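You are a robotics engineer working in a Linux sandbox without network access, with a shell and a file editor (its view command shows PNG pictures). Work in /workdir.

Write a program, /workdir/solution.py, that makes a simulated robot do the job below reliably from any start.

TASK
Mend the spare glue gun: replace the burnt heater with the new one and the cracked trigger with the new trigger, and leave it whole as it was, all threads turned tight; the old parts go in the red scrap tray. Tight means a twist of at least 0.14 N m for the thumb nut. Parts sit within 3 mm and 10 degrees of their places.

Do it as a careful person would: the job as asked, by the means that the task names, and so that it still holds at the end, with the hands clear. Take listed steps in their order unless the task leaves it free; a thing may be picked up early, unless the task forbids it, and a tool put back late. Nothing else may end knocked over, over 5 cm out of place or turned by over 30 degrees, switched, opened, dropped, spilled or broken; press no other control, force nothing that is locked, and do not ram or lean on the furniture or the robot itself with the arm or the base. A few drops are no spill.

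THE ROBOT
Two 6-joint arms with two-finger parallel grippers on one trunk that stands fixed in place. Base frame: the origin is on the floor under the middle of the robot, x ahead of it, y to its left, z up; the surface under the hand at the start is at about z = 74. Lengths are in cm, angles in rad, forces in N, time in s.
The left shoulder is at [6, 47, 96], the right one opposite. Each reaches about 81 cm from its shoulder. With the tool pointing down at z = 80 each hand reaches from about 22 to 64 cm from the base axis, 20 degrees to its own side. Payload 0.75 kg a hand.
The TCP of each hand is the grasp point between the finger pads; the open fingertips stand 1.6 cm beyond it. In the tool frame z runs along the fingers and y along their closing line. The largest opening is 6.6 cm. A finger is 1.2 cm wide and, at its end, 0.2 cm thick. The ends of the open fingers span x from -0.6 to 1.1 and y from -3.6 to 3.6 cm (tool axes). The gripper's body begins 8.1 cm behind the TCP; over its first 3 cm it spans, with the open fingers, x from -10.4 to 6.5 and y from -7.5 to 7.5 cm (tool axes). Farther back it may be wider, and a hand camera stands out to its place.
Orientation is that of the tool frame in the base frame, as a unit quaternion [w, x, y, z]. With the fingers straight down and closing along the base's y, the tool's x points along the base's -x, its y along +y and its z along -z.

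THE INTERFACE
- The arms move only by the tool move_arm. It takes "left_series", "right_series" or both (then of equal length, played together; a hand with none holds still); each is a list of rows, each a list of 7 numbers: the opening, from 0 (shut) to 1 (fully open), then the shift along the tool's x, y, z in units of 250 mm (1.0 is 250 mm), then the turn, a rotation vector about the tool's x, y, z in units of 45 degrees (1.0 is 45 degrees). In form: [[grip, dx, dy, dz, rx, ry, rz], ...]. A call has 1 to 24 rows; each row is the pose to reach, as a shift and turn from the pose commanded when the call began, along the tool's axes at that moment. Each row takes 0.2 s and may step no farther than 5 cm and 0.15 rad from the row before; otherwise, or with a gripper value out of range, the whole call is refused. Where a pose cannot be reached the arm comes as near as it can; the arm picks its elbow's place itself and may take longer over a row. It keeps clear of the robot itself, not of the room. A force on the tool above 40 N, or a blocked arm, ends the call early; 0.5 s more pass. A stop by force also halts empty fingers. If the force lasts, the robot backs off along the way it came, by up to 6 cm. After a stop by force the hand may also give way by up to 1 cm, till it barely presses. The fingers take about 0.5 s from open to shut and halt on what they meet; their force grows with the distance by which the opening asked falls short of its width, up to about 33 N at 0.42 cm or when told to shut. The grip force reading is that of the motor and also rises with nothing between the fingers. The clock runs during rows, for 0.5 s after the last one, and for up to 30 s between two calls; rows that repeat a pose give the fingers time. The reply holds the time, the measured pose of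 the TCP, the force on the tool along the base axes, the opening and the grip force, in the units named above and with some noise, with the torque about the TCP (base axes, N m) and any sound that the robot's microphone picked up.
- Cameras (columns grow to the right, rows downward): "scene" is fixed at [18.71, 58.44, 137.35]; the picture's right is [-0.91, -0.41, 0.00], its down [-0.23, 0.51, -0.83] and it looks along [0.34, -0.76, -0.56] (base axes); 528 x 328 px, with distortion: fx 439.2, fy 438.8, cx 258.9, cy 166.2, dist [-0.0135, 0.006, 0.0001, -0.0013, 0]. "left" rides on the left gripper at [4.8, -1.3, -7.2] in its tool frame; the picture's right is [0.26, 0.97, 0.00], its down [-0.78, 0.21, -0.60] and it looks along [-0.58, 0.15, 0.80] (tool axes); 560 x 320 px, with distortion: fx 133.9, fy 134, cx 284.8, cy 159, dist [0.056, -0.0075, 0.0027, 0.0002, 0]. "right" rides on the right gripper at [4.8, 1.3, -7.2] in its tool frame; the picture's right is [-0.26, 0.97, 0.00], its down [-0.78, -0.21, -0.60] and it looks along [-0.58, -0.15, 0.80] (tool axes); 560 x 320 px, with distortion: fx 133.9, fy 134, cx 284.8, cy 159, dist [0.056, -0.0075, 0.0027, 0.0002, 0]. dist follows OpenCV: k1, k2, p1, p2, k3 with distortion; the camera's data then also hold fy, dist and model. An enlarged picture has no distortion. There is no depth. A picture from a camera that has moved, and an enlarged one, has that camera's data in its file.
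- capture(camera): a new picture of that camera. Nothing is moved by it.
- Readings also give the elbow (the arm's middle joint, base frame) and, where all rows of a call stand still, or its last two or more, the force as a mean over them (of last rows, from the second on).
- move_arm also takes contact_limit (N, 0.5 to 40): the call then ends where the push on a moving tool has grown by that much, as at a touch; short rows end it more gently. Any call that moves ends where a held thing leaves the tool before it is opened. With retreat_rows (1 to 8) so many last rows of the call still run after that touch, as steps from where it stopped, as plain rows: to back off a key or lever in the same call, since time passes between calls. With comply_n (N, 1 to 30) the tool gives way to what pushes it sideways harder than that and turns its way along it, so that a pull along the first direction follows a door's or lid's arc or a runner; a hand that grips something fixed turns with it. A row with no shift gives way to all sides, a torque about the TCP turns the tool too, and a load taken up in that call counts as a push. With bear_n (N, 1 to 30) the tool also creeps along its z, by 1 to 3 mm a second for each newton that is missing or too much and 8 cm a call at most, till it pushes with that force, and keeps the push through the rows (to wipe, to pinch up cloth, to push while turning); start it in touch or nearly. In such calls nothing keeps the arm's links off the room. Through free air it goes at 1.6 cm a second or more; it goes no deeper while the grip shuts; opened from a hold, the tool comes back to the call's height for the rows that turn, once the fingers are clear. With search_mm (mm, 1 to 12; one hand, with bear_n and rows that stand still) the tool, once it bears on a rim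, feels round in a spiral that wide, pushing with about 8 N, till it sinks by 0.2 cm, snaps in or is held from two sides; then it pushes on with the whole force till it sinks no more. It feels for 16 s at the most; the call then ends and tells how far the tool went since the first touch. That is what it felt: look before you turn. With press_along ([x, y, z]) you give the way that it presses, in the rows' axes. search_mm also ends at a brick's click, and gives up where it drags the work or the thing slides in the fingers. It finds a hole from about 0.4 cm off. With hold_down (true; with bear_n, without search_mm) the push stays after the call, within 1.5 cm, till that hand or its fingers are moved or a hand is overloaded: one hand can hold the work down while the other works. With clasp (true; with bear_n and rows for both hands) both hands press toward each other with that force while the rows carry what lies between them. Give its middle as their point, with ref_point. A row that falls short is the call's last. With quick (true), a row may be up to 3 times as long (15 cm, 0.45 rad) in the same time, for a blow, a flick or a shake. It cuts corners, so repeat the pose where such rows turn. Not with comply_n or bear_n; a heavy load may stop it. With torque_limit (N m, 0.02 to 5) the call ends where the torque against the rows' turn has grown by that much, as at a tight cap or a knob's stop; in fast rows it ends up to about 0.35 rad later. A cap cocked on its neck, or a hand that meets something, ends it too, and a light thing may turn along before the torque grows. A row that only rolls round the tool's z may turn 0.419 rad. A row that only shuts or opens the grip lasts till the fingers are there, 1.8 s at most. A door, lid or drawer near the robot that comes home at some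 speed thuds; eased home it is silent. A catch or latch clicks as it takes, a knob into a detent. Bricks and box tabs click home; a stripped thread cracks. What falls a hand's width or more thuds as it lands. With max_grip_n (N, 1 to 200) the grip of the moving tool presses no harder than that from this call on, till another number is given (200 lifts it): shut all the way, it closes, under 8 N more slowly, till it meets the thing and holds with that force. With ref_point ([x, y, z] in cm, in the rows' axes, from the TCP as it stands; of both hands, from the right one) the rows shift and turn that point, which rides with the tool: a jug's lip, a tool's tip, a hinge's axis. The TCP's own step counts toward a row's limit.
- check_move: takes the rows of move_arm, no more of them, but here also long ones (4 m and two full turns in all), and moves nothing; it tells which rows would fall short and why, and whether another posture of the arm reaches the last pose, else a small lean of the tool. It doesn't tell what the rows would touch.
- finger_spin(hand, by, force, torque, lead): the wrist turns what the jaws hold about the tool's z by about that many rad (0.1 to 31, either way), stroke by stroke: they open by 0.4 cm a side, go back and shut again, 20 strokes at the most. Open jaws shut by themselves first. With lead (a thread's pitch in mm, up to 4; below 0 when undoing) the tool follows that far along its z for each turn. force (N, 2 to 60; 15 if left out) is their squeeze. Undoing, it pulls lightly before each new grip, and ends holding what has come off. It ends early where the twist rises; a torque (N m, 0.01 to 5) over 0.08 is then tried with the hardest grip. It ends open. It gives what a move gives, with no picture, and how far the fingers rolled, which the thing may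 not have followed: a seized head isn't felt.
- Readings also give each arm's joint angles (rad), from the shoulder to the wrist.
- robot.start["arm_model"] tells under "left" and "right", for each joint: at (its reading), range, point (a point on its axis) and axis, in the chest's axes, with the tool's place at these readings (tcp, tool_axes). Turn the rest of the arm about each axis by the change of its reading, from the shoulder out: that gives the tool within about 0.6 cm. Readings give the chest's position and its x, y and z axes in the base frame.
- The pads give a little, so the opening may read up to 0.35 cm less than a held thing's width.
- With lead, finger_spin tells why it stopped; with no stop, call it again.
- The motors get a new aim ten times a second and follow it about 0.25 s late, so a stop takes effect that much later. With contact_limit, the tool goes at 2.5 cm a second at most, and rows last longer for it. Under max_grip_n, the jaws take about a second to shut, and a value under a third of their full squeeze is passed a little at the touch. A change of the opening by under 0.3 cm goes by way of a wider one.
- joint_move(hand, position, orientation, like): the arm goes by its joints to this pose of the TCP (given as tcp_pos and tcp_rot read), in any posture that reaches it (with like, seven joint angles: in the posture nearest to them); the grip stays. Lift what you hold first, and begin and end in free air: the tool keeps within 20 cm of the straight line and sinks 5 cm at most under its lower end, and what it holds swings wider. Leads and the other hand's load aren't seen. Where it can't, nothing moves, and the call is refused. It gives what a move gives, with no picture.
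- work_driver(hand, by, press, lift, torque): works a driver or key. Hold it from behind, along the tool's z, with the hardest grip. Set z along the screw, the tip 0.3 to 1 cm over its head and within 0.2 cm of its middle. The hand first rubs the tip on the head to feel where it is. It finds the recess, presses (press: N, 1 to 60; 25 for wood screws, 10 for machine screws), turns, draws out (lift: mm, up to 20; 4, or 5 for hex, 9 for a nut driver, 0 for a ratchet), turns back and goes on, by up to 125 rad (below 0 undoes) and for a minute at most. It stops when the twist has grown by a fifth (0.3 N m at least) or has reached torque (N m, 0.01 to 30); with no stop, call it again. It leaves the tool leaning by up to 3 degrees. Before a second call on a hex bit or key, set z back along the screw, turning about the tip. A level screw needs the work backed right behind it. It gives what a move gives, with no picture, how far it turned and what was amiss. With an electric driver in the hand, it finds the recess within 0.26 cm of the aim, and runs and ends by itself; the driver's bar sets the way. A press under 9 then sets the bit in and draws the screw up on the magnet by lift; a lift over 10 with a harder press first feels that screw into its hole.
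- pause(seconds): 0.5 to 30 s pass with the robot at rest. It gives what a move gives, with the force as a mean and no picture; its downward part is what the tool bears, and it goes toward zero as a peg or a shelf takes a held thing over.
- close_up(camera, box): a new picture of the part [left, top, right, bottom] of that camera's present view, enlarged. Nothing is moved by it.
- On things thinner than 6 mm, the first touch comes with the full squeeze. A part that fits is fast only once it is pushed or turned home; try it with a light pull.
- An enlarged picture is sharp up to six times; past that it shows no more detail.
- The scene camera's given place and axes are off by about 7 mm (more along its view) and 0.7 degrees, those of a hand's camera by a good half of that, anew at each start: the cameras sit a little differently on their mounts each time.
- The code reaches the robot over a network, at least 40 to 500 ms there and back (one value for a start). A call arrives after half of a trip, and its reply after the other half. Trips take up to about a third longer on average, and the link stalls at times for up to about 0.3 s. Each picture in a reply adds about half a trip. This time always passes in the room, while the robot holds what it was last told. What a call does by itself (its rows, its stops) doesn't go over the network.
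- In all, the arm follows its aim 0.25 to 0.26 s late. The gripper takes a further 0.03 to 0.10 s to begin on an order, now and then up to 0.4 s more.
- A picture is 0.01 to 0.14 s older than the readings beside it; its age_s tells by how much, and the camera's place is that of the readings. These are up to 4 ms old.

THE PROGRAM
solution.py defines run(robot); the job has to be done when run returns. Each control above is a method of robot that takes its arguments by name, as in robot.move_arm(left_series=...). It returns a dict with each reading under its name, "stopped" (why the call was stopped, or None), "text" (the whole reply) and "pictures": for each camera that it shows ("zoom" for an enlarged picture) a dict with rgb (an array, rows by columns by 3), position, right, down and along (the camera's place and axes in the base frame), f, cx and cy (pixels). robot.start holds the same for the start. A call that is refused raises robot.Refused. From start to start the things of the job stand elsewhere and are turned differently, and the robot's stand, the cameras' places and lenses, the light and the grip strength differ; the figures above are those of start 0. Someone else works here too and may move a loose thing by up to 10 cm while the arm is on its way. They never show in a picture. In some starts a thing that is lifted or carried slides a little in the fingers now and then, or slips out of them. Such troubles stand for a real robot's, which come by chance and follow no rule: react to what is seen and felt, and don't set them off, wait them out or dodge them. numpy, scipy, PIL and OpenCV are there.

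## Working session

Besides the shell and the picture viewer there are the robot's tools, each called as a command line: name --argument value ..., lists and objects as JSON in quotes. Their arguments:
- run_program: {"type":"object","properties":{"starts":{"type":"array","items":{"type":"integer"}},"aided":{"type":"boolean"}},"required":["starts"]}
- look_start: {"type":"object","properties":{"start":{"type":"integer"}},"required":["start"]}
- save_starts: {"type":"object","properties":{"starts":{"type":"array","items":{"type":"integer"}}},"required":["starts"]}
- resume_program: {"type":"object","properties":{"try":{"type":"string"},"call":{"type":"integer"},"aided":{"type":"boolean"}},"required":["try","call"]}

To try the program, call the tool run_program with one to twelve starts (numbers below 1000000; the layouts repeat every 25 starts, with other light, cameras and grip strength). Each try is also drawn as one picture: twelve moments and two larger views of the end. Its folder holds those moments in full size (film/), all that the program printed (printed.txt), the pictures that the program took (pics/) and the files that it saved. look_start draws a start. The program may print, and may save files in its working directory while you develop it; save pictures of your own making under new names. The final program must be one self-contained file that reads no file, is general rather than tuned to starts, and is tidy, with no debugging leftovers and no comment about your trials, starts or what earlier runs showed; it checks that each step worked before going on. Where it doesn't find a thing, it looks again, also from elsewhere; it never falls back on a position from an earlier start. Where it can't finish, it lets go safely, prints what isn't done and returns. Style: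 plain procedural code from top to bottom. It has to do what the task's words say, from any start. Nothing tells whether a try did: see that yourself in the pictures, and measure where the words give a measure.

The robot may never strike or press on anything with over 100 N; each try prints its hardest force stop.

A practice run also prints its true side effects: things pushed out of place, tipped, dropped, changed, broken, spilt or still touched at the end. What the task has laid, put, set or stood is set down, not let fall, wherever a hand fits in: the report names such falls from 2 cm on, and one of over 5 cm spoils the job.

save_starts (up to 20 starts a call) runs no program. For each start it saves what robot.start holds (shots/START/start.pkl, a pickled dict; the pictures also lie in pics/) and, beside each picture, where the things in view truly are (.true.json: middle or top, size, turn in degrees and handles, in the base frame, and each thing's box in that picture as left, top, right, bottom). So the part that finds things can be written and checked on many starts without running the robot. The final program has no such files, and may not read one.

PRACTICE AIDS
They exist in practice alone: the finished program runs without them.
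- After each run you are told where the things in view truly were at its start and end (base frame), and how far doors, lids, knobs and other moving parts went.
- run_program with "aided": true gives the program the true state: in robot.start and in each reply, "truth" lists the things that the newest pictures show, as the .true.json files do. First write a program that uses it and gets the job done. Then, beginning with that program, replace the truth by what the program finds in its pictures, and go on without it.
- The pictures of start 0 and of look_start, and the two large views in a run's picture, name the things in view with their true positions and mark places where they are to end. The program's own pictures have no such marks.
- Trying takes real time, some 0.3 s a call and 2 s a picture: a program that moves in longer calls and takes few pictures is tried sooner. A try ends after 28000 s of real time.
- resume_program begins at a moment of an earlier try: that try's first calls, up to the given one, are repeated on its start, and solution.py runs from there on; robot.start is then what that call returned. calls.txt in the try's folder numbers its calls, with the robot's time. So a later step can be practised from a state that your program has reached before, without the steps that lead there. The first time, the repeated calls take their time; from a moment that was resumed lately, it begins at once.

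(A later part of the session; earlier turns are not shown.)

```bash
cd /workdir; printf "exec(open('/workdir/tools/dev.py').read())\nrun=full\n" > solution.py; wc -l src/*.py; cat src/g_nuts.py
```

```text
  174 src/a_geom.py
  191 src/b_fit.py
   64 src/c_shapes.py
  381 src/d_arm.py
  291 src/e_see.py
  436 src/f_carry.py
  187 src/g_nuts.py
  121 src/h_job.py
 1845 total
# ---------------------------------------------------------------- thumb nuts

# The thread's pitch (cm) and length (degrees); the grips (N) to run a nut and to tighten it.
PITCH, THREAD, LAST_TURN = 0.08, 2160, 280
LIGHT, FIRM = 10, 26
# The twists to be read on a nut that has come home and on a tight one (N m): well over the 0.14 asked for, as the joints' friction adds to them.
SNUG, TIGHT = 0.11, 0.24
# A far nut is turned with the tool leaning out to it. Leans, and how far the hand then turns to either side (degrees).
STROKES = ((0, 150), (10, 75), (15, 70), (20, 65), (25, 60), (30, 55), (30, 45), (32, 35))


def nut_grip(hand, nut, turn, lean):
    """The tool's pose on a nut, turned so far from the arm's own heading. An upright tool has its axis close to the nut's."""
    foot = nut["pose"][:3, 3]
    yaw = bearing(hand, foot) + turn
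    slant = np.sin(np.radians(lean))
    return pose(foot + (0, 0, 0.38 + 0.2 * slant), tool_down(yaw, lean, yaw)) @ pose((-PAD - 0.4 * slant if lean else -0.12, 0, -TIP))


def turn_of(hand, nut, lean):
    """How far the tool is turned from the arm's own heading."""
    return wrap(yaw_of(hand["at"] @ inv(nut_grip(hand, nut, 0, lean))))


def stroke_for(job, nut):
    """The hand that turns a nut best, its lean, and its turn to either side."""
    for lean, sweep in STROKES:
        for hand in sorted(job["hands"], key=lambda hand: hand["resting"]):
            if all(margin(hand, nut_grip(hand, nut, turn, lean)) > 0 for turn in (-sweep, 0, sweep)):
                return hand, lean, sweep
    raise Trouble("no hand can turn the %s" % nut["name"])


def height_of(job, nut):
    return (inv(job["gun"]["pose"]) @ nut["pose"])[2, 3]


def on_stud(job, nut):
    if nut["lost"]:
        find(job, nut)
    return nut["on"] is job["gun"] and norm(apply(inv(job["gun"]["pose"]), middle_of(nut))[:2] - nut["stud"]) < 0.4


def see_nut(hand, job, nut):
    """Corrects the gun's pose and the height of a nut on its stud. Returns whether the nut was seen."""
    gun, seat = job["gun"], flat(*nut["stud"], height_of(job, nut))
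    pic = close_view(hand, around(nut["pose"][:3, 3], 4.5))
    if not see_gun(job, pic):
        raise Setback("the gun doesn't show under the %s" % nut["name"])
    both = fit([pic], join(NUT, moved(outside_of(job, gun)[0], inv(seat))), gun["pose"] @ seat, (0.3, 0.3, 0.1, 1.5, 1.5, 1), 0.8, 1, reach=14)[0]
    M, score = fit([pic], NUT, both, (0.02, 0.02, 0.3, 0.1, 0.1, 0.1), reach=14)
    if score > 0.38:
        shift(job, gun, flat(*both[:3, 3], yaw_of(both)) @ inv(seat))
        nut["pose"] = raised(gun["pose"] @ seat, (inv(both) @ M)[2, 3])
    print("   nut", nut["pose"][:3, 3].round(2), round(height_of(job, nut), 3), round(score, 2))  # DEV
    return score > 0.38


def come_to_nut(hand, job, nut, lean):
    """Puts the open fingers round a nut on its stud."""
    take_turn(hand, job)
    rise(hand, job, 6)
    ask_opening(hand, nut["width"] + SPARE)
    travel(hand, at_height(hand, nut_grip(hand, nut, 0, lean), job["floor"] + 6.5))
    glide(hand, raised(nut_grip(hand, nut, 0, lean), 2.0))
    if not see_nut(hand, job, nut):
        nut["lost"] = True
        raise Setback("the %s isn't on its stud" % nut["name"])
    settle(hand, raised(nut_grip(hand, nut, 0, lean), 1.4), 0.2, 0.35, 3)
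    glide(hand, nut_grip(hand, nut, 0, lean), straight=True)


def turn_to(hand, nut, turn, lean, lift=0.0, step=None, **options):
    """Turns the tool about a nut's axis to a heading, and raises it or lets it bear down by a little."""
    angle = turn - turn_of(hand, nut, lean)
    count = int(abs(angle) / (step or (7.9 if lean else 23.2))) + 1
    shares = np.arange(1, count + 1) / count
    if lean:
        arc = [raised(about(nut["pose"][:3, 3], rot([0, 0, np.radians(angle * s)])) @ hand["at"], lift * min(1, 4 * s)) for s in shares]
        return follow(hand, arc, bearing_down=lift <= 0, **options)
    hand["way"] = (np.arange(6) == 1) * float(lift < 0)
    aim = aim_for(hand, inverse(hand, raised(hand["at"], min(lift, 0)), hand["joints"]), hand["way"])
    return play(hand, [aim] * (lift < 0) + [aim @ flat(yaw=-angle * s) for s in shares], **options)


def stroke(hand, job, nut, first, last, lean, force, lift=0.0):
    """Takes a new grip on a nut at one heading and turns it to another. Returns how far the fingers turned."""
    ask_opening(hand, nut["width"] + SPARE)
    turn_to(hand, nut, first, lean, 0.1)
    seen = see_nut(hand, job, nut)
    grip = nut_grip(hand, nut, first, lean)
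    if not settle(hand, grip, 0.2, 0.2, 0) and not settle(hand, grip, 0.13, 0.2, 3) and not settle(hand, grip, 0.35, 0.35, 2):
        raise Setback("the fingers don't get round the %s" % nut["name"])
    ask_opening(hand, 0)
    before = miss_of(hand, grip)  # DEV
    turn_to(hand, nut, last, lean, lift, max_grip_n=force)
    print("   stroke", np.round(before, 2), np.round(miss_of(hand, nut_grip(hand, nut, last, lean)), 2), hand["opening"], hand["push"], job_clock(job))  # DEV
    if hand["opening"] < 1.4:
        nut["lost"] = not seen
        raise Setback("the fingers missed the %s" % nut["name"])
    return turn_of(hand, nut, lean) - first


def comes_off(hand, job, nut, grip):
    """Lifts a nut, gripped at this pose of the tool, little by little. Where the gun comes along, puts both back and returns False."""
    gun, seat = job["gun"], flat(*nut["stud"], NUT_FREE)
    start, view = raised(grip, max(miss_of(hand, grip)[1], 0)), around(nut["pose"][:3, 3], 5)
    see_gun(job, close_view(hand, view))
    on_gun, shape = gun["pose"] @ seat, moved(outside_of(job, gun)[0], inv(seat))
    nut["pose"] = hand["at"] @ inv(start) @ on_gun
    take_hold(hand, nut)
    for height in np.arange(0.45, 2, 0.25):
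        glide(hand, raised(start, height), free=False, straight=True)
        lift = miss_of(hand, start)[1]
        if lift > 0.35:
            pic = close_view(hand, view)
            fits = [fit([pic], shape, guess, (0.3, 0.3, 0.5, 3, 3, 1.5), 0.4, 1, [(NUT, nut["pose"])], 14) for guess in (on_gun, nut["pose"])]
            risen = max(fits, key=lambda t: t[1])[0][2, 3] - on_gun[2, 3]
            print("   risen", round(risen, 2), "of", np.round(miss_of(hand, start), 2), [round(f[1], 2) for f in fits])  # DEV
            if risen > 0.55 * lift:
                break
            if lift > 0.7:
                return True
    glide(hand, grip, free=False, straight=True)
    hand["holds"], nut["on"], nut["pose"] = None, gun, on_gun
    return False


def undo(job, nut):
    """Turns a nut off its stud and ends holding it. One that still clings is turned in a little and out again."""
    hand, lean, sweep = stroke_for(job, nut)
    come_to_nut(hand, job, nut, lean)
    for _ in range(THREAD // sweep):
        turned = stroke(hand, job, nut, -sweep, sweep, lean, FIRM if nut["left"] > THREAD - 100 else LIGHT)
        nut.setdefault("tight", height_of(job, nut))
        left = THREAD - (height_of(job, nut) - nut["tight"]) / PITCH * 360
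        nut["left"] = max(nut["left"], left - 400) - turned
        print("   left", round(nut["left"]), round(left))  # DEV
        if nut["left"] < -200:
            if comes_off(hand, job, nut, nut_grip(hand, nut, sweep, lean)):
                return
            nut["left"] = 100 - sum(stroke(hand, job, nut, sweep, -sweep, lean, LIGHT) for _ in range(110 // sweep + 1))
    raise Trouble("the %s doesn't come off" % nut["name"])


def tighten(hand, job, nut, lean, sweep, force):
    """Turns a nut on in small steps, with a grip that slips before the thread would strip. Returns the twists that it read, least first."""
    turn, twists = sweep - 6, [0.0, 0.0]
    stroke(hand, job, nut, sweep, turn, lean, force)
    height = np.clip(miss_of(hand, nut_grip(hand, nut, turn, lean))[1], -0.1, 0.15)
    while turn > -sweep and sorted(twists)[-2] < TIGHT:
        turn = max(turn - (6 if twists[-1] > SNUG else 13), -sweep)
        grip = raised(nut_grip(hand, nut, turn, lean), height)
        twists.append(glide(hand, grip, free=False)[hand["name"] + "_moment"][2])
        print("   step", turn, twists[-1], hand["opening"], np.round(miss_of(hand, grip), 2), hand["push"])  # DEV
        if hand["opening"] < 1.6 or miss_of(hand, grip)[0] > 0.45:
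            return sorted(twists[:-1])
    return sorted(twists)


def do_up(job, nut):
    """Sets a nut on its stud, runs it down the thread and tightens it."""
    if not on_stud(job, nut):
        bring(job, nut, lambda: seats_for(job, nut, flat(*nut["stud"], NUT_FREE)))
        nut["left"] = THREAD
    hand, lean, sweep = stroke_for(job, nut)
    come_to_nut(hand, job, nut, lean)
    for _ in range(THREAD // sweep):
        if nut["left"] < LAST_TURN + 60:
            break
        half = min(sweep, (nut["left"] - LAST_TURN) / 2)
        turned = stroke(hand, job, nut, half, -half, lean, LIGHT, -0.2 if height_of(job, nut) > nut["tight"] + 0.38 else 0.0)
        nut["left"] = 0.75 * nut["left"] + 0.25 * (height_of(job, nut) - nut["tight"]) / PITCH * 360 + turned
        print("   left", round(nut["left"]))  # DEV
    else:
        raise Trouble("the %s doesn't take its thread" % nut["name"])
    force = FIRM
    for _ in range(14):
        twist = tighten(hand, job, nut, max(lean, 4), min(sweep, 60), force)[-2]
        print("   twist", twist, job_clock(job))  # DEV
        if twist >= TIGHT:
            open_up(hand, job, nut["width"])
            if see_nut(hand, job, nut) and height_of(job, nut) < nut["tight"] + 0.2:
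                return rise(hand, job, 6)
            raise Setback("the %s is tight but not home" % nut["name"])
        force = min(force + 2 * (twist > SNUG), 32)
    raise Trouble("the %s doesn't get tight" % nut["name"])
```

```bash
cd /workdir; cat src/f_carry.py
```

```text
# ---------------------------------------------------------------- planning a carry

LEANS = (0, 8, -8, 15, -15, 21, -21, 26, -26, 31, -31)
# By how much the fingers open wider than a thing, as a rule and where it lies askew; the tilt that tips a thing off its edge.
SPARE, NARROW = 1.3, 0.6
TOPPLE = 45
TRIES = 4


def grips_on(thing):
    """The poses that the tool may take on a thing, in the thing's axes, each with what speaks against it."""
    grips = []
    for number, yaw in enumerate(thing["headings"]):
        for lean in LEANS:
            tips = np.add(thing["grip"], (0, 0, 0.4 * abs(np.sin(np.radians(lean)))))
            grips.append((pose(tips, tool_down(yaw, lean, yaw)) @ pose((-PAD, 0, -TIP)), 1.5 * number if thing["kind"] == "trigger" else 0))
    return grips


def cost_of(hand):
    return 1.5 * hand["resting"] + 1.5 * (not hand["trued"])


def obstacles(job, *but):
    return np.vstack([apply(thing["pose"], thing["dots"]) for thing in known(job, *but)] + job["blocked"])


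def clearance(job, tool, width, opening, dots):
    """How far the fingers, between two openings, and the gripper's body stay from the dots and the bench."""
    x, y, z = apply(inv(tool), dots).T
    up, y = np.clip(TIP - z, 0, 5.6), np.abs(y)
    fingers = np.max([z - TIP, -0.16 - 0.36 * up - x, x - 0.84 - 0.2 * up, width / 2 - y, y - opening / 2 - 0.18 - 0.42 * up], 0)
    body = np.max([z + 8.1, -10.4 - x, x - 6.5, y - 7.5], 0)
    camera = np.max([z + 6.8, 2.5 - x, x - 7.2, y - 3.5], 0)
    corners = apply(tool, [(-10.4, 0, -8.1), (6.5, 7.5, -8.1), (6.5, -7.5, -8.1), (7.2, 0, -6.8)])
    return min(fingers.min(), body.min() - 0.4, camera.min() - 0.4, corners[:, 2].min() - job["floor"] - 0.6)


def strain(hand, job, tool, width, dots, care=1.0):
    """What speaks against a hand's gripping at this pose; None if it can't. care: how much room it is to leave."""
    lean = 180 - tilt_of(tool)
    room = min(margin(hand, tool), margin(hand, raised(tool, 4.5))) if lean < 52 else -1
    if room < 0.04 * (care - 1):
        return None
    gap = clearance(job, tool, width, width + SPARE, dots)
    if gap < 0.2 * care - 0.12:
        return None
    behind = apply(inv(job["gun"]["pose"]) @ tool, level(rect(-10.4, 7.2, -7.5, 7.5), -8.1))
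    over_leaflet = np.maximum(behind[:, 1] - 0.7 * behind[:, 2] - 16, 0) * (np.abs(behind[:, 0]) < 30)
    stretched = max(1.05 - posture(hand, tool)[2] + hand["offsets"][2], 0)
    return (lean / 22) ** 2 + 5 * stretched ** 2 + 8 * max(0.08 - room, 0) + 2 * max(0.25 - gap, 0) + 2 * over_leaflet.max()


def holds_at(job, thing, M, choices, dots):
    """Those of the choices (cost, hand, grip) that work with the thing at pose M, cheapest first."""
    found = [(strain(hand, job, M @ grip, thing["width"], dots), cost, hand, grip) for cost, hand, grip in choices]
    return sorted([(more + cost, hand, grip) for more, cost, hand, grip in found if more is not None], key=lambda hold: hold[0])


def free_places(job, thing, anchor, room, gap, near, step=2.0):
    """Places (cost, anchor, pose in its axes) within a room where the thing would lie a gap clear of all else, nearest first."""
    (x, y, z), half = room
    others = apply(inv(anchor["pose"]), obstacles(job, thing, *([anchor] if anchor["kind"] == "tray" else [])))
    tree, dots = cKDTree(others[:, :2]), thing["dots"][np.unique(np.round(thing["dots"][:, :2] / 0.8), axis=0, return_index=True)[1]]
    middle = np.r_[middle_of(thing, np.eye(4))[:2], 0]
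    spots = np.array([(x + a * step, y + b * step, z) for a in range(-int(half[0] / step), int(half[0] / step) + 1)
                      for b in range(-int(half[1] / step), int(half[1] / step) + 1)])
    places = []
    for yaw in range(0, 360, 30):
        turned = flat(yaw=yaw) @ pose(-middle)
        points = spots[:, None] + apply(turned, dots)
        fits = (np.abs(points[..., :2] - (x, y)) < half).all((1, 2)) & (apply(anchor["pose"], points)[..., 0].min(1) > 24)
        gaps = tree.query(points[fits][..., :2], distance_upper_bound=gap + 1.5)[0].min(1, initial=gap + 1.5)
        places += [(0.1 * norm(apply(anchor["pose"], spot)[:2] - near[:2]) + 0.5 * (gap + 1.5 - g), anchor, pose(spot) @ turned)
                   for spot, g in zip(spots[fits], gaps) if g > gap]
    return sorted(places, key=lambda place: place[0])


def on_board(job, thing, near):
    return free_places(job, thing, job["gun"], BOARD_ROOM, 2.4, near)


def best_place(job, thing, holds, places, dots, onward=None):
    """The cheapest (cost, hand, grip, place) among the holds and the places, or None. onward: choices of which one has to work there too."""
    best = None
    for number, place in enumerate(places):
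        M = place[1]["pose"] @ place[2]
        if best is not None and holds[0][0] + place[0] >= best[0] - 0.3:
            break
        useful = [hold for hold in holds if distance(hold[1], M[:3, 3]) < 75 and (best is None or hold[0] + place[0] < best[0])]
        thorough = number < 12 or number % 37 == 0
        there = holds_at(job, thing, M, useful if thorough else useful[:4], dots)
        next_holds = [(0,)] if onward is None or not there else holds_at(job, thing, M, onward[:10], dots)
        if there and next_holds:
            cost = there[0][0] + place[0] + next_holds[0][0] - (onward[0][0] if onward else 0)
            if best is None or cost < best[0]:
                best = (cost, *there[0][1:], place)
    return best


def plan(job, thing, places):
    """The hand, the grip and the place for the thing's next carry, and whether that is one of the places or a stop on the way."""
    dots = obstacles(job, thing)
    choices = [(cost + cost_of(hand), hand, grip) for hand in job["hands"] for grip, cost in grips_on(thing)]
    holder = [hand for hand in job["hands"] if hand["holds"] is thing]
    holds = [(0, holder[0], inv(thing["held"]))] if holder else holds_at(job, thing, thing["pose"], choices, dots)
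    if not holds:
        raise Trouble("no hand gets a grip on the %s" % thing["name"])
    best = best_place(job, thing, holds, places, dots)
    if best:
        return (*best[1:], True)
    for _, anchor, seat in places[::len(places) // 40 + 1]:
        onward = holds_at(job, thing, anchor["pose"] @ seat, choices, dots)
        near = (thing["pose"][:3, 3] + (anchor["pose"] @ seat)[:3, 3]) / 2
        best = onward and best_place(job, thing, holds, on_board(job, thing, near), dots, onward)
        if best:
            return (*best[1:], False)
    raise Trouble("the hands can't take the %s to its place" % thing["name"])


# ---------------------------------------------------------------- picking up and putting down

IN_PLACE = (0.3, 0.3, 0.05, 0.1, 0.1, 0.5)
IN_SEAT = (0.15, 0.15, 0.015, 0.2, 0.2, 3)
LYING = (0.5, 0.5, 0.05, 0.3, 0.3, 5)
AT_ANY_HEIGHT = (0.5, 0.5, 0.4, 0.3, 0.3, 5)
NUDGES = [(0, 0), (0, 0), (0.1, 0), (-0.1, 0), (0, 0.1), (0, -0.1), (0.2, 0), (-0.2, 0)]


def view_of(hand, *items):
    """A close picture of things (thing, pose), large ones only as far as they lie near the fingertips."""
    tips = apply(hand["at"], (0, 0, TIP))
    points = np.vstack([apply(M, thing["dots"][::5]) for thing, M in items])
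    return close_view(hand, np.vstack([points[norm((points - tips)[:, :2], axis=1) < 8], around(tips - (0, 0, 1), 2.5)]))


def see_gun(job, pic):
    """Corrects the gun's pose. Returns whether it was seen."""
    gun = job["gun"]
    shift(job, gun, levelled(gun, gun["pose"]))
    score = refit(job, [pic], gun, IN_PLACE, 0.4, 1)
    print("   gun", ps(job["gun"]["pose"]), round(score, 2))  # DEV
    return score > SEEN or refit(job, [pic], gun, IN_PLACE, 2.0, 8) > SEEN


def see_thing(hand, job, thing):
    """Corrects the pose of a thing that lies under the hand. Returns whether it was seen there."""
    gun = job["gun"]
    pic = view_of(hand, (thing, thing["pose"]), *[(gun, gun["pose"])] * (thing["on"] is gun))
    if thing["on"] is gun and not see_gun(job, pic):
        return False
    shape, others = outside_of(job, thing)
    if tilt_of(thing["pose"]) > LEVEL:
        frame = pose(middle_of(thing))
        M, score = fit([pic], moved(shape, inv(frame) @ thing["pose"]), frame, (0.5, 0.5, 0.03, 3, 3, 5), 0.8, 6, others)
        thing["pose"] = M @ inv(frame) @ thing["pose"]
        print("   see askew", ps(thing["pose"]), round(score, 2))  # DEV
        return score > 0.8 * SEEN
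    if thing["on"] is gun:
        M, score = fit([pic], shape, thing["pose"], IN_SEAT, others=others)
    else:
        M, score = fit([pic], shape, thing["pose"], LYING, 0.8, 6, others)
    level_pose, level_score = fit([pic], shape, M, AT_ANY_HEIGHT, others=others, reach=16)
    loose, loose_score = fit([pic], shape, M, ANYHOW, others=others, reach=16)
    print("   see", thing["name"], ps(inv(gun["pose"]) @ M), round(score, 2), "level", (inv(M) @ level_pose)[:3, 3].round(2), round(level_score, 2), "loose", ps(inv(M) @ loose), round(loose_score, 2))  # DEV
    if level_score > score + 0.08:
        M, score = level_pose, level_score
    if loose_score > score + 0.12 and (tilt_of(inv(M) @ loose) > 7 or score < SEEN):
        M, score = loose, loose_score
    if score > SEEN:
        shift(job, thing, M)
    return score > SEEN


def see_load(hand, job, pic):
    """Corrects where the held thing sits in the fingers. It can slide and swing between the pads, but hardly otherwise."""
    thing = hand["holds"]
    shape, others = outside_of(job, thing)
    guess, pads = pic["tool"] @ thing["held"], pic["tool"] @ pose((PAD, 0, TIP - 0.4))
    M, score = fit([pic], shape, guess, (0.15, 0.15, 0.02, 0.4, 0.4, 2), others=others)
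    shape, play_in_pads = moved(shape, inv(pads) @ guess), (0.5, 0.2, 0.3, 1, 8, 3)
    tries = [fit([pic], shape, pads, play_in_pads, others=others, reach=20)]
    if max(score, tries[0][1]) < 0.9 * thing["best score"]:
        tries += [fit([pic], shape, pads @ pose((0, 0, slide), rot([0, np.radians(swing), 0])), play_in_pads, 1.0, 4, others, 20)
                  for swing in (-25, -12, 0, 12, 25) for slide in (0, 0.5)]
    loose, loose_score = max(tries, key=lambda t: t[1])
    print("   load", ps(inv(guess) @ M), round(score, 2), "loose", ps(inv(pads) @ loose), round(loose_score, 2))  # DEV
    if loose_score > score + 0.08:
        M, score = loose @ inv(pads) @ guess, loose_score
    if score < SEEN:
        raise Setback("the %s doesn't show in the fingers" % thing["name"])
    thing["held"], thing["pose"], thing["best score"] = inv(pic["tool"]) @ M, M, score


def take_hold(hand, thing):
    """Notes that the shut fingers have a thing between them."""
    if not thing["width"] - 0.5 < hand["opening"] < thing["width"] + 0.3:
        raise Setback("the fingers didn't close on the %s" % thing["name"])
    thing["held"], thing["best score"] = inv(hand["at"]) @ thing["pose"], 0.6
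    hand["holds"], thing["on"] = thing, None


def lift_out(hand, entry):
    """Lifts the load straight up and gently, till it is clear of its seat."""
    start = hand["at"]
    for height in np.arange(0.4, entry + 1.6, 0.5):
        glide(hand, raised(start, height), free=False, straight=True)
        if hand["at"][2, 3] > start[2, 3] + entry + 0.2:
            return
    raise Setback("the %s sticks in its seat" % hand["holds"]["name"])


def pick(hand, job, thing, grip, spare=SPARE):
    top = apply(thing["pose"], thing["dots"])[:, 2].max()
    entry = thing["entry"] if thing["on"] is job["gun"] else 0
    rise(hand, job)
    ask_opening(hand, thing["width"] + spare)
    travel(hand, at_height(hand, thing["pose"] @ grip, job["floor"] + CARRY + 0.4))
    glide(hand, at_height(hand, thing["pose"] @ grip, top + 1.2))
    if not see_thing(hand, job, thing):
        thing["lost"] = True
        raise Setback("the %s isn't where it was" % thing["name"])
    tool = thing["pose"] @ grip
    settle(hand, at_height(hand, tool, top + 0.5), 0.15, 0.35, 3)
    glide(hand, raised(tool, 0.15), straight=True)
    if not settle(hand, tool, 0.1, 0.13, 5) and not settle(hand, tool, 0.25, 0.25, 2):
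        raise Setback("the fingers don't get round the %s" % thing["name"])
    miss = (hand["at"] - tool)[:3, 3]  # DEV
    set_opening(hand, 0, max_grip_n=job["squeeze"])
    print("   gripped", thing["name"], hand["opening"], miss.round(2), (hand["at"] - tool)[:3, 3].round(2), hand["joints"].round(2))  # DEV
    if abs(miss_of(hand, tool)[1]) > 0.45:
        raise Setback("the fingers closed too high or too low on the %s" % thing["name"])
    thing["pose"] = pose(-(inv(hand["at"]) @ tool)[1, 3] * hand["at"][:3, 1]) @ thing["pose"]
    take_hold(hand, thing)
    if entry:
        lift_out(hand, entry)
    rise(hand, job, CARRY)


def lower(hand, goal, height):
    """Lowers the load from a height over its goal till it bears on something. Returns how far above the goal that is."""
    trace = [(hand["at"] - raised(goal, height))[:3, 3].round(2)]  # DEV
    while height > -0.9:
        height -= 0.4
        glide(hand, raised(goal, height), free=False, straight=True)
        trace.append(((hand["at"] - goal)[:3, 3].round(2).tolist(), hand["push"]))  # DEV
        if miss_of(hand, goal)[1] > height + 0.15 and hand["push"] > TOUCH:
            break
    print("   lower", *trace)  # DEV
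    return miss_of(hand, goal)[1]


def open_up(hand, job, width):
    """Opens the fingers from a thing of some width, but not so far that they spread against the gun's walls."""
    gun, tool = job["gun"], raised(hand["at"], -0.15)
    walls = np.zeros((1, 3)) if gun["lost"] else apply(gun["pose"], gun["dots"])
    opening = width + next((spare for spare in (SPARE, 0.95) if clearance(job, tool, width, width + spare, walls) > 0.1), NARROW)
    set_opening(hand, opening)
    if hand["opening"] < min(opening, FULL_OPENING) - 0.22:
        set_opening(hand, hand["opening"] - 0.35)


def let_go(hand, job, place):
    """Opens the fingers, lifts them clear and looks whether the thing lies at its place."""
    thing, (_, anchor, seat) = hand["holds"], place
    hand["holds"], thing["pose"] = None, anchor["pose"] @ seat
    thing["on"] = anchor if seat[2, 3] > 0.1 else None
    open_up(hand, job, thing["width"])
    glide(hand, at_height(hand, hand["at"], apply(thing["pose"], thing["dots"])[:, 2].max() + 1.2), straight=True)
    if not see_thing(hand, job, thing):
        thing["lost"] = True
        raise Setback("the %s doesn't lie where it was put" % thing["name"])


def tool_for(hand, job, place):
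    """The tool's pose with which the held thing is at a place."""
    thing = hand["holds"]
    tool = place[1]["pose"] @ place[2] @ inv(thing["held"])
    if strain(hand, job, tool, thing["width"], obstacles(job, thing), 0.0) is None:
        raise Setback("the %s has shifted in the fingers" % thing["name"])
    return tool


def set_down(hand, job, thing, place):
    """Sets the held thing down on the board or in the tray."""
    _, anchor, seat = place
    travel(hand, at_height(hand, tool_for(hand, job, place), job["floor"] + CARRY))
    see_load(hand, job, view_of(hand, (thing, thing["pose"])))
    if anchor["kind"] == "tray":
        if refit(job, [close_view(hand, apply(anchor["pose"], anchor["dots"][::20]))], anchor, LYING, 1.0, 4) < SEEN:
            anchor["lost"] = True
            raise Setback("the tray isn't where it was")
    goal = tool_for(hand, job, place)
    for height in (2.2, 0.6):
        glide(hand, raised(goal, height), straight=True)
        if hand["push"] > TOUCH:
            break
    if lower(hand, goal, height) > (1.0 if anchor["kind"] == "tray" else 0.55):
        if anchor["kind"] == "tray":
            anchor["lost"] = True
        else:
            job["blocked"].append(apply(anchor["pose"] @ seat, thing["dots"]))
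        raise Setback("something lies where the %s was to go" % thing["name"])
    let_go(hand, job, place)


def aside(hand, job, tool):
    """A pose near the given one from which the camera sees past the load to the most of the gun."""
    gun, thing = job["gun"], hand["holds"]

    def sight(M):
        pic = {**hand["lens"], "f": 400.0, "fy": 400.0, "cx": 1000, "cy": 1000, "rgb": np.zeros((2000, 2000, 1), np.uint8), "dist": np.zeros(5)}
        V = inv(M @ hand["mount"])
        blockers = [apply(V @ M, finger_triangles(hand["opening"])), apply(V @ M @ thing["held"], thing["shape"]["tris"])]
        return len(edge_samples(pic, gun["shape"], V @ gun["pose"], blockers)[0]) * (margin(hand, M) > 0)

    return max([pose(6 * heading(way)) @ tool for way in range(0, 360, 45)], key=sight)


def look_at_seat(hand, job, with_gun=True):
    """Corrects where the load sits in the fingers and where the gun lies under it."""
    gun, thing = job["gun"], hand["holds"]
    pic = view_of(hand, (thing, thing["pose"]), (gun, gun["pose"]))
    see_load(hand, job, pic)
    if with_gun and not see_gun(job, pic):
        raise Setback("the gun doesn't show under the %s" % thing["name"])


def fit_in(hand, job, thing, place):
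    """Lowers the held thing into its seat in the gun; where it lands on the rim, looks again and tries a little to the side.

    A shallow seat is told from its rim by a touch beside it."""
    entry, hides_gun, nudges, heights = thing["entry"], thing["kind"] == "cover", list(NUDGES), []
    above = at_height(hand, raised(tool_for(hand, job, place), entry + 0.6), job["floor"] + CARRY + 0.8 * hides_gun)
    if hides_gun:
        rise(hand, job, CARRY + 0.8)
    travel(hand, aside(hand, job, above) if hides_gun else above)
    look_at_seat(hand, job)
    if hides_gun:
        move(hand, at_height(hand, tool_for(hand, job, place), job["floor"] + CARRY + 0.8), 1.5)
    glide(hand, at_height(hand, raised(tool_for(hand, job, place), entry + 0.6), job["floor"] + CARRY - 0.2))
    while nudges:
        settle(hand, raised(tool_for(hand, job, place), entry + 0.5), 0.15, 0.25, 2)
        look_at_seat(hand, job, not hides_gun)
        goal = tool_for(hand, job, place)
        goal = pose(goal[:3, :2] @ nudges.pop(0) * (1, 1, 0)) @ goal
        settle(hand, raised(goal, entry + 0.25), 0.05, 0.2, 6)
        height = lower(hand, goal, entry + 0.25)
        if height < min(0.3, max([entry - 0.5] + [earlier - 0.22 for earlier in heights])):
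            return let_go(hand, job, place)
        if height < 0.3 and not heights:
            nudges.insert(0, (0, 0.35))
        heights.append(height)
        lift_out(hand, goal[2, 3] + entry - hand["at"][2, 3])
    raise Setback("the %s doesn't go into its seat" % thing["name"])


def rough_grips(thing):
    """For a thing that lies askew: grips across it with the pads upright, the width between them,
    and the pose over level ground in which to let it go so that it comes to lie flat."""
    M = thing["pose"]
    lengthwise = heading(min(thing["headings"], key=lambda yaw: abs(M[2, :3] @ heading(yaw))))
    along = M[:3, :3] @ lengthwise
    frame = flat(*apply(M, thing["grip"])[:2], 0, np.degrees(np.arctan2(along[1], along[0])))
    points = apply(inv(frame) @ M, thing["dots"])
    _, y, z = points[np.abs(points[:, 0]) < 0.7].T
    flanks = min(z[y < y.min() + 0.15].max(), z[y > y.max() - 0.15].max())
    tips = np.array([0, (y.min() + y.max()) / 2, np.clip(flanks - 0.6, z.min() + 0.35, (z.min() + z.max()) / 2 + 0.1)])
    grips = [inv(M) @ frame @ pose(tips + (0, 0, 0.4 * abs(np.sin(np.radians(lean)))), tool_down(yaw, lean, 0)) @ pose((-PAD, 0, -TIP))
             for yaw in (0, 180) for lean in LEANS]
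    roll = np.degrees(turn_between(np.cross(along, frame[:3, 1]), M[:3, 2], along))
    leaning = about(middle_of(thing, np.eye(4)), rot(lengthwise * np.radians(roll - TOPPLE * np.sign(roll) * (abs(roll) > 50))))
    return grips, np.ptp(y) + 0.1, raised(leaning, -apply(leaning, thing["dots"])[:, 2].min())


def lay_flat(job, thing):
    """Takes up a thing that lies askew and lets it down on the board; one that stood on edge is tipped past its balance."""
    grips, thing["width"], leaning = rough_grips(thing)
    dots, places = obstacles(job, thing), [(cost, anchor, seat @ leaning) for cost, anchor, seat in on_board(job, thing, thing["pose"][:3, 3])]
    holds = holds_at(job, thing, thing["pose"], [(cost_of(hand), hand, grip) for hand in job["hands"] for grip in grips], dots)
    best = holds and best_place(job, thing, holds, places, dots)
    try:
        if not best:
            raise Trouble("no hand gets a grip on the %s as it lies" % thing["name"])
        _, hand, grip, (_, anchor, seat) = best
        print("  lay flat", thing["name"], hand["name"], thing["width"], ps(thing["pose"] @ grip), ps(anchor["pose"] @ seat @ grip))  # DEV
        take_turn(hand, job)
        pick(hand, job, thing, grip, NARROW)
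        goal = anchor["pose"] @ seat @ inv(thing["held"])
        travel(hand, at_height(hand, goal, job["floor"] + CARRY))
        glide(hand, raised(goal, 1.8), straight=True)
        lower(hand, goal, 1.8)
        glide(hand, raised(hand["at"], 0.1), free=False)
        hand["holds"], thing["lost"] = None, True
        set_opening(hand, hand["opening"] + NARROW + 0.1)
        move(hand, hand["at"] @ pose((0, 0, -3)), 1.0)
    finally:
        thing["width"] = KINDS[thing["kind"]]["width"]


def sits_at(thing, place):
    """Whether a thing lies as it would at a place, give or take the play of its seat."""
    D = inv(place[1]["pose"] @ place[2]) @ thing["pose"]
    off = middle_of(thing, D) - middle_of(thing, np.eye(4))
    return norm(off[:2]) < 0.3 and off[2] < 0.3 and tilt_of(D) < 7 and (abs(yaw_of(D)) < 7 or thing["kind"] == "nut")


def bring(job, thing, places):
    """Takes a thing to one of the places that places() lists, by way of a stop on the board if need be."""
    for _ in range(2 * TRIES):
        hand = None
        try:
            if thing["lost"]:
                find(job, thing)
                if thing["kind"] == "nut" and any(sits_at(thing, place) for place in places()[:1]):
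                    return
            if tilt_of(thing["pose"]) > ASKEW and not any(hand["holds"] is thing for hand in job["hands"]):
                lay_flat(job, thing)
                continue
            hand, grip, place, arrives = plan(job, thing, places())
            print("  plan", thing["name"], hand["name"], ps(thing["pose"] @ grip), ps(place[1]["pose"] @ place[2]), arrives, job_clock(job))  # DEV
            take_turn(hand, job)
            if hand["holds"] is None:
                pick(hand, job, thing, grip)
            rise(hand, job, CARRY)
            snug = place[1] is job["gun"] and place[2][2, 3] > 0.1
            (fit_in if snug else set_down)(hand, job, thing, place)
            if snug and not sits_at(thing, place):
                raise Setback("the %s doesn't sit right" % thing["name"])
            if arrives:
                return
        except Setback as setback:
            print("Again:", setback)
            if hand and hand["holds"] is None:
                open_up(hand, job, thing["width"])
    raise Trouble("the %s didn't get to its place" % thing["name"])
```

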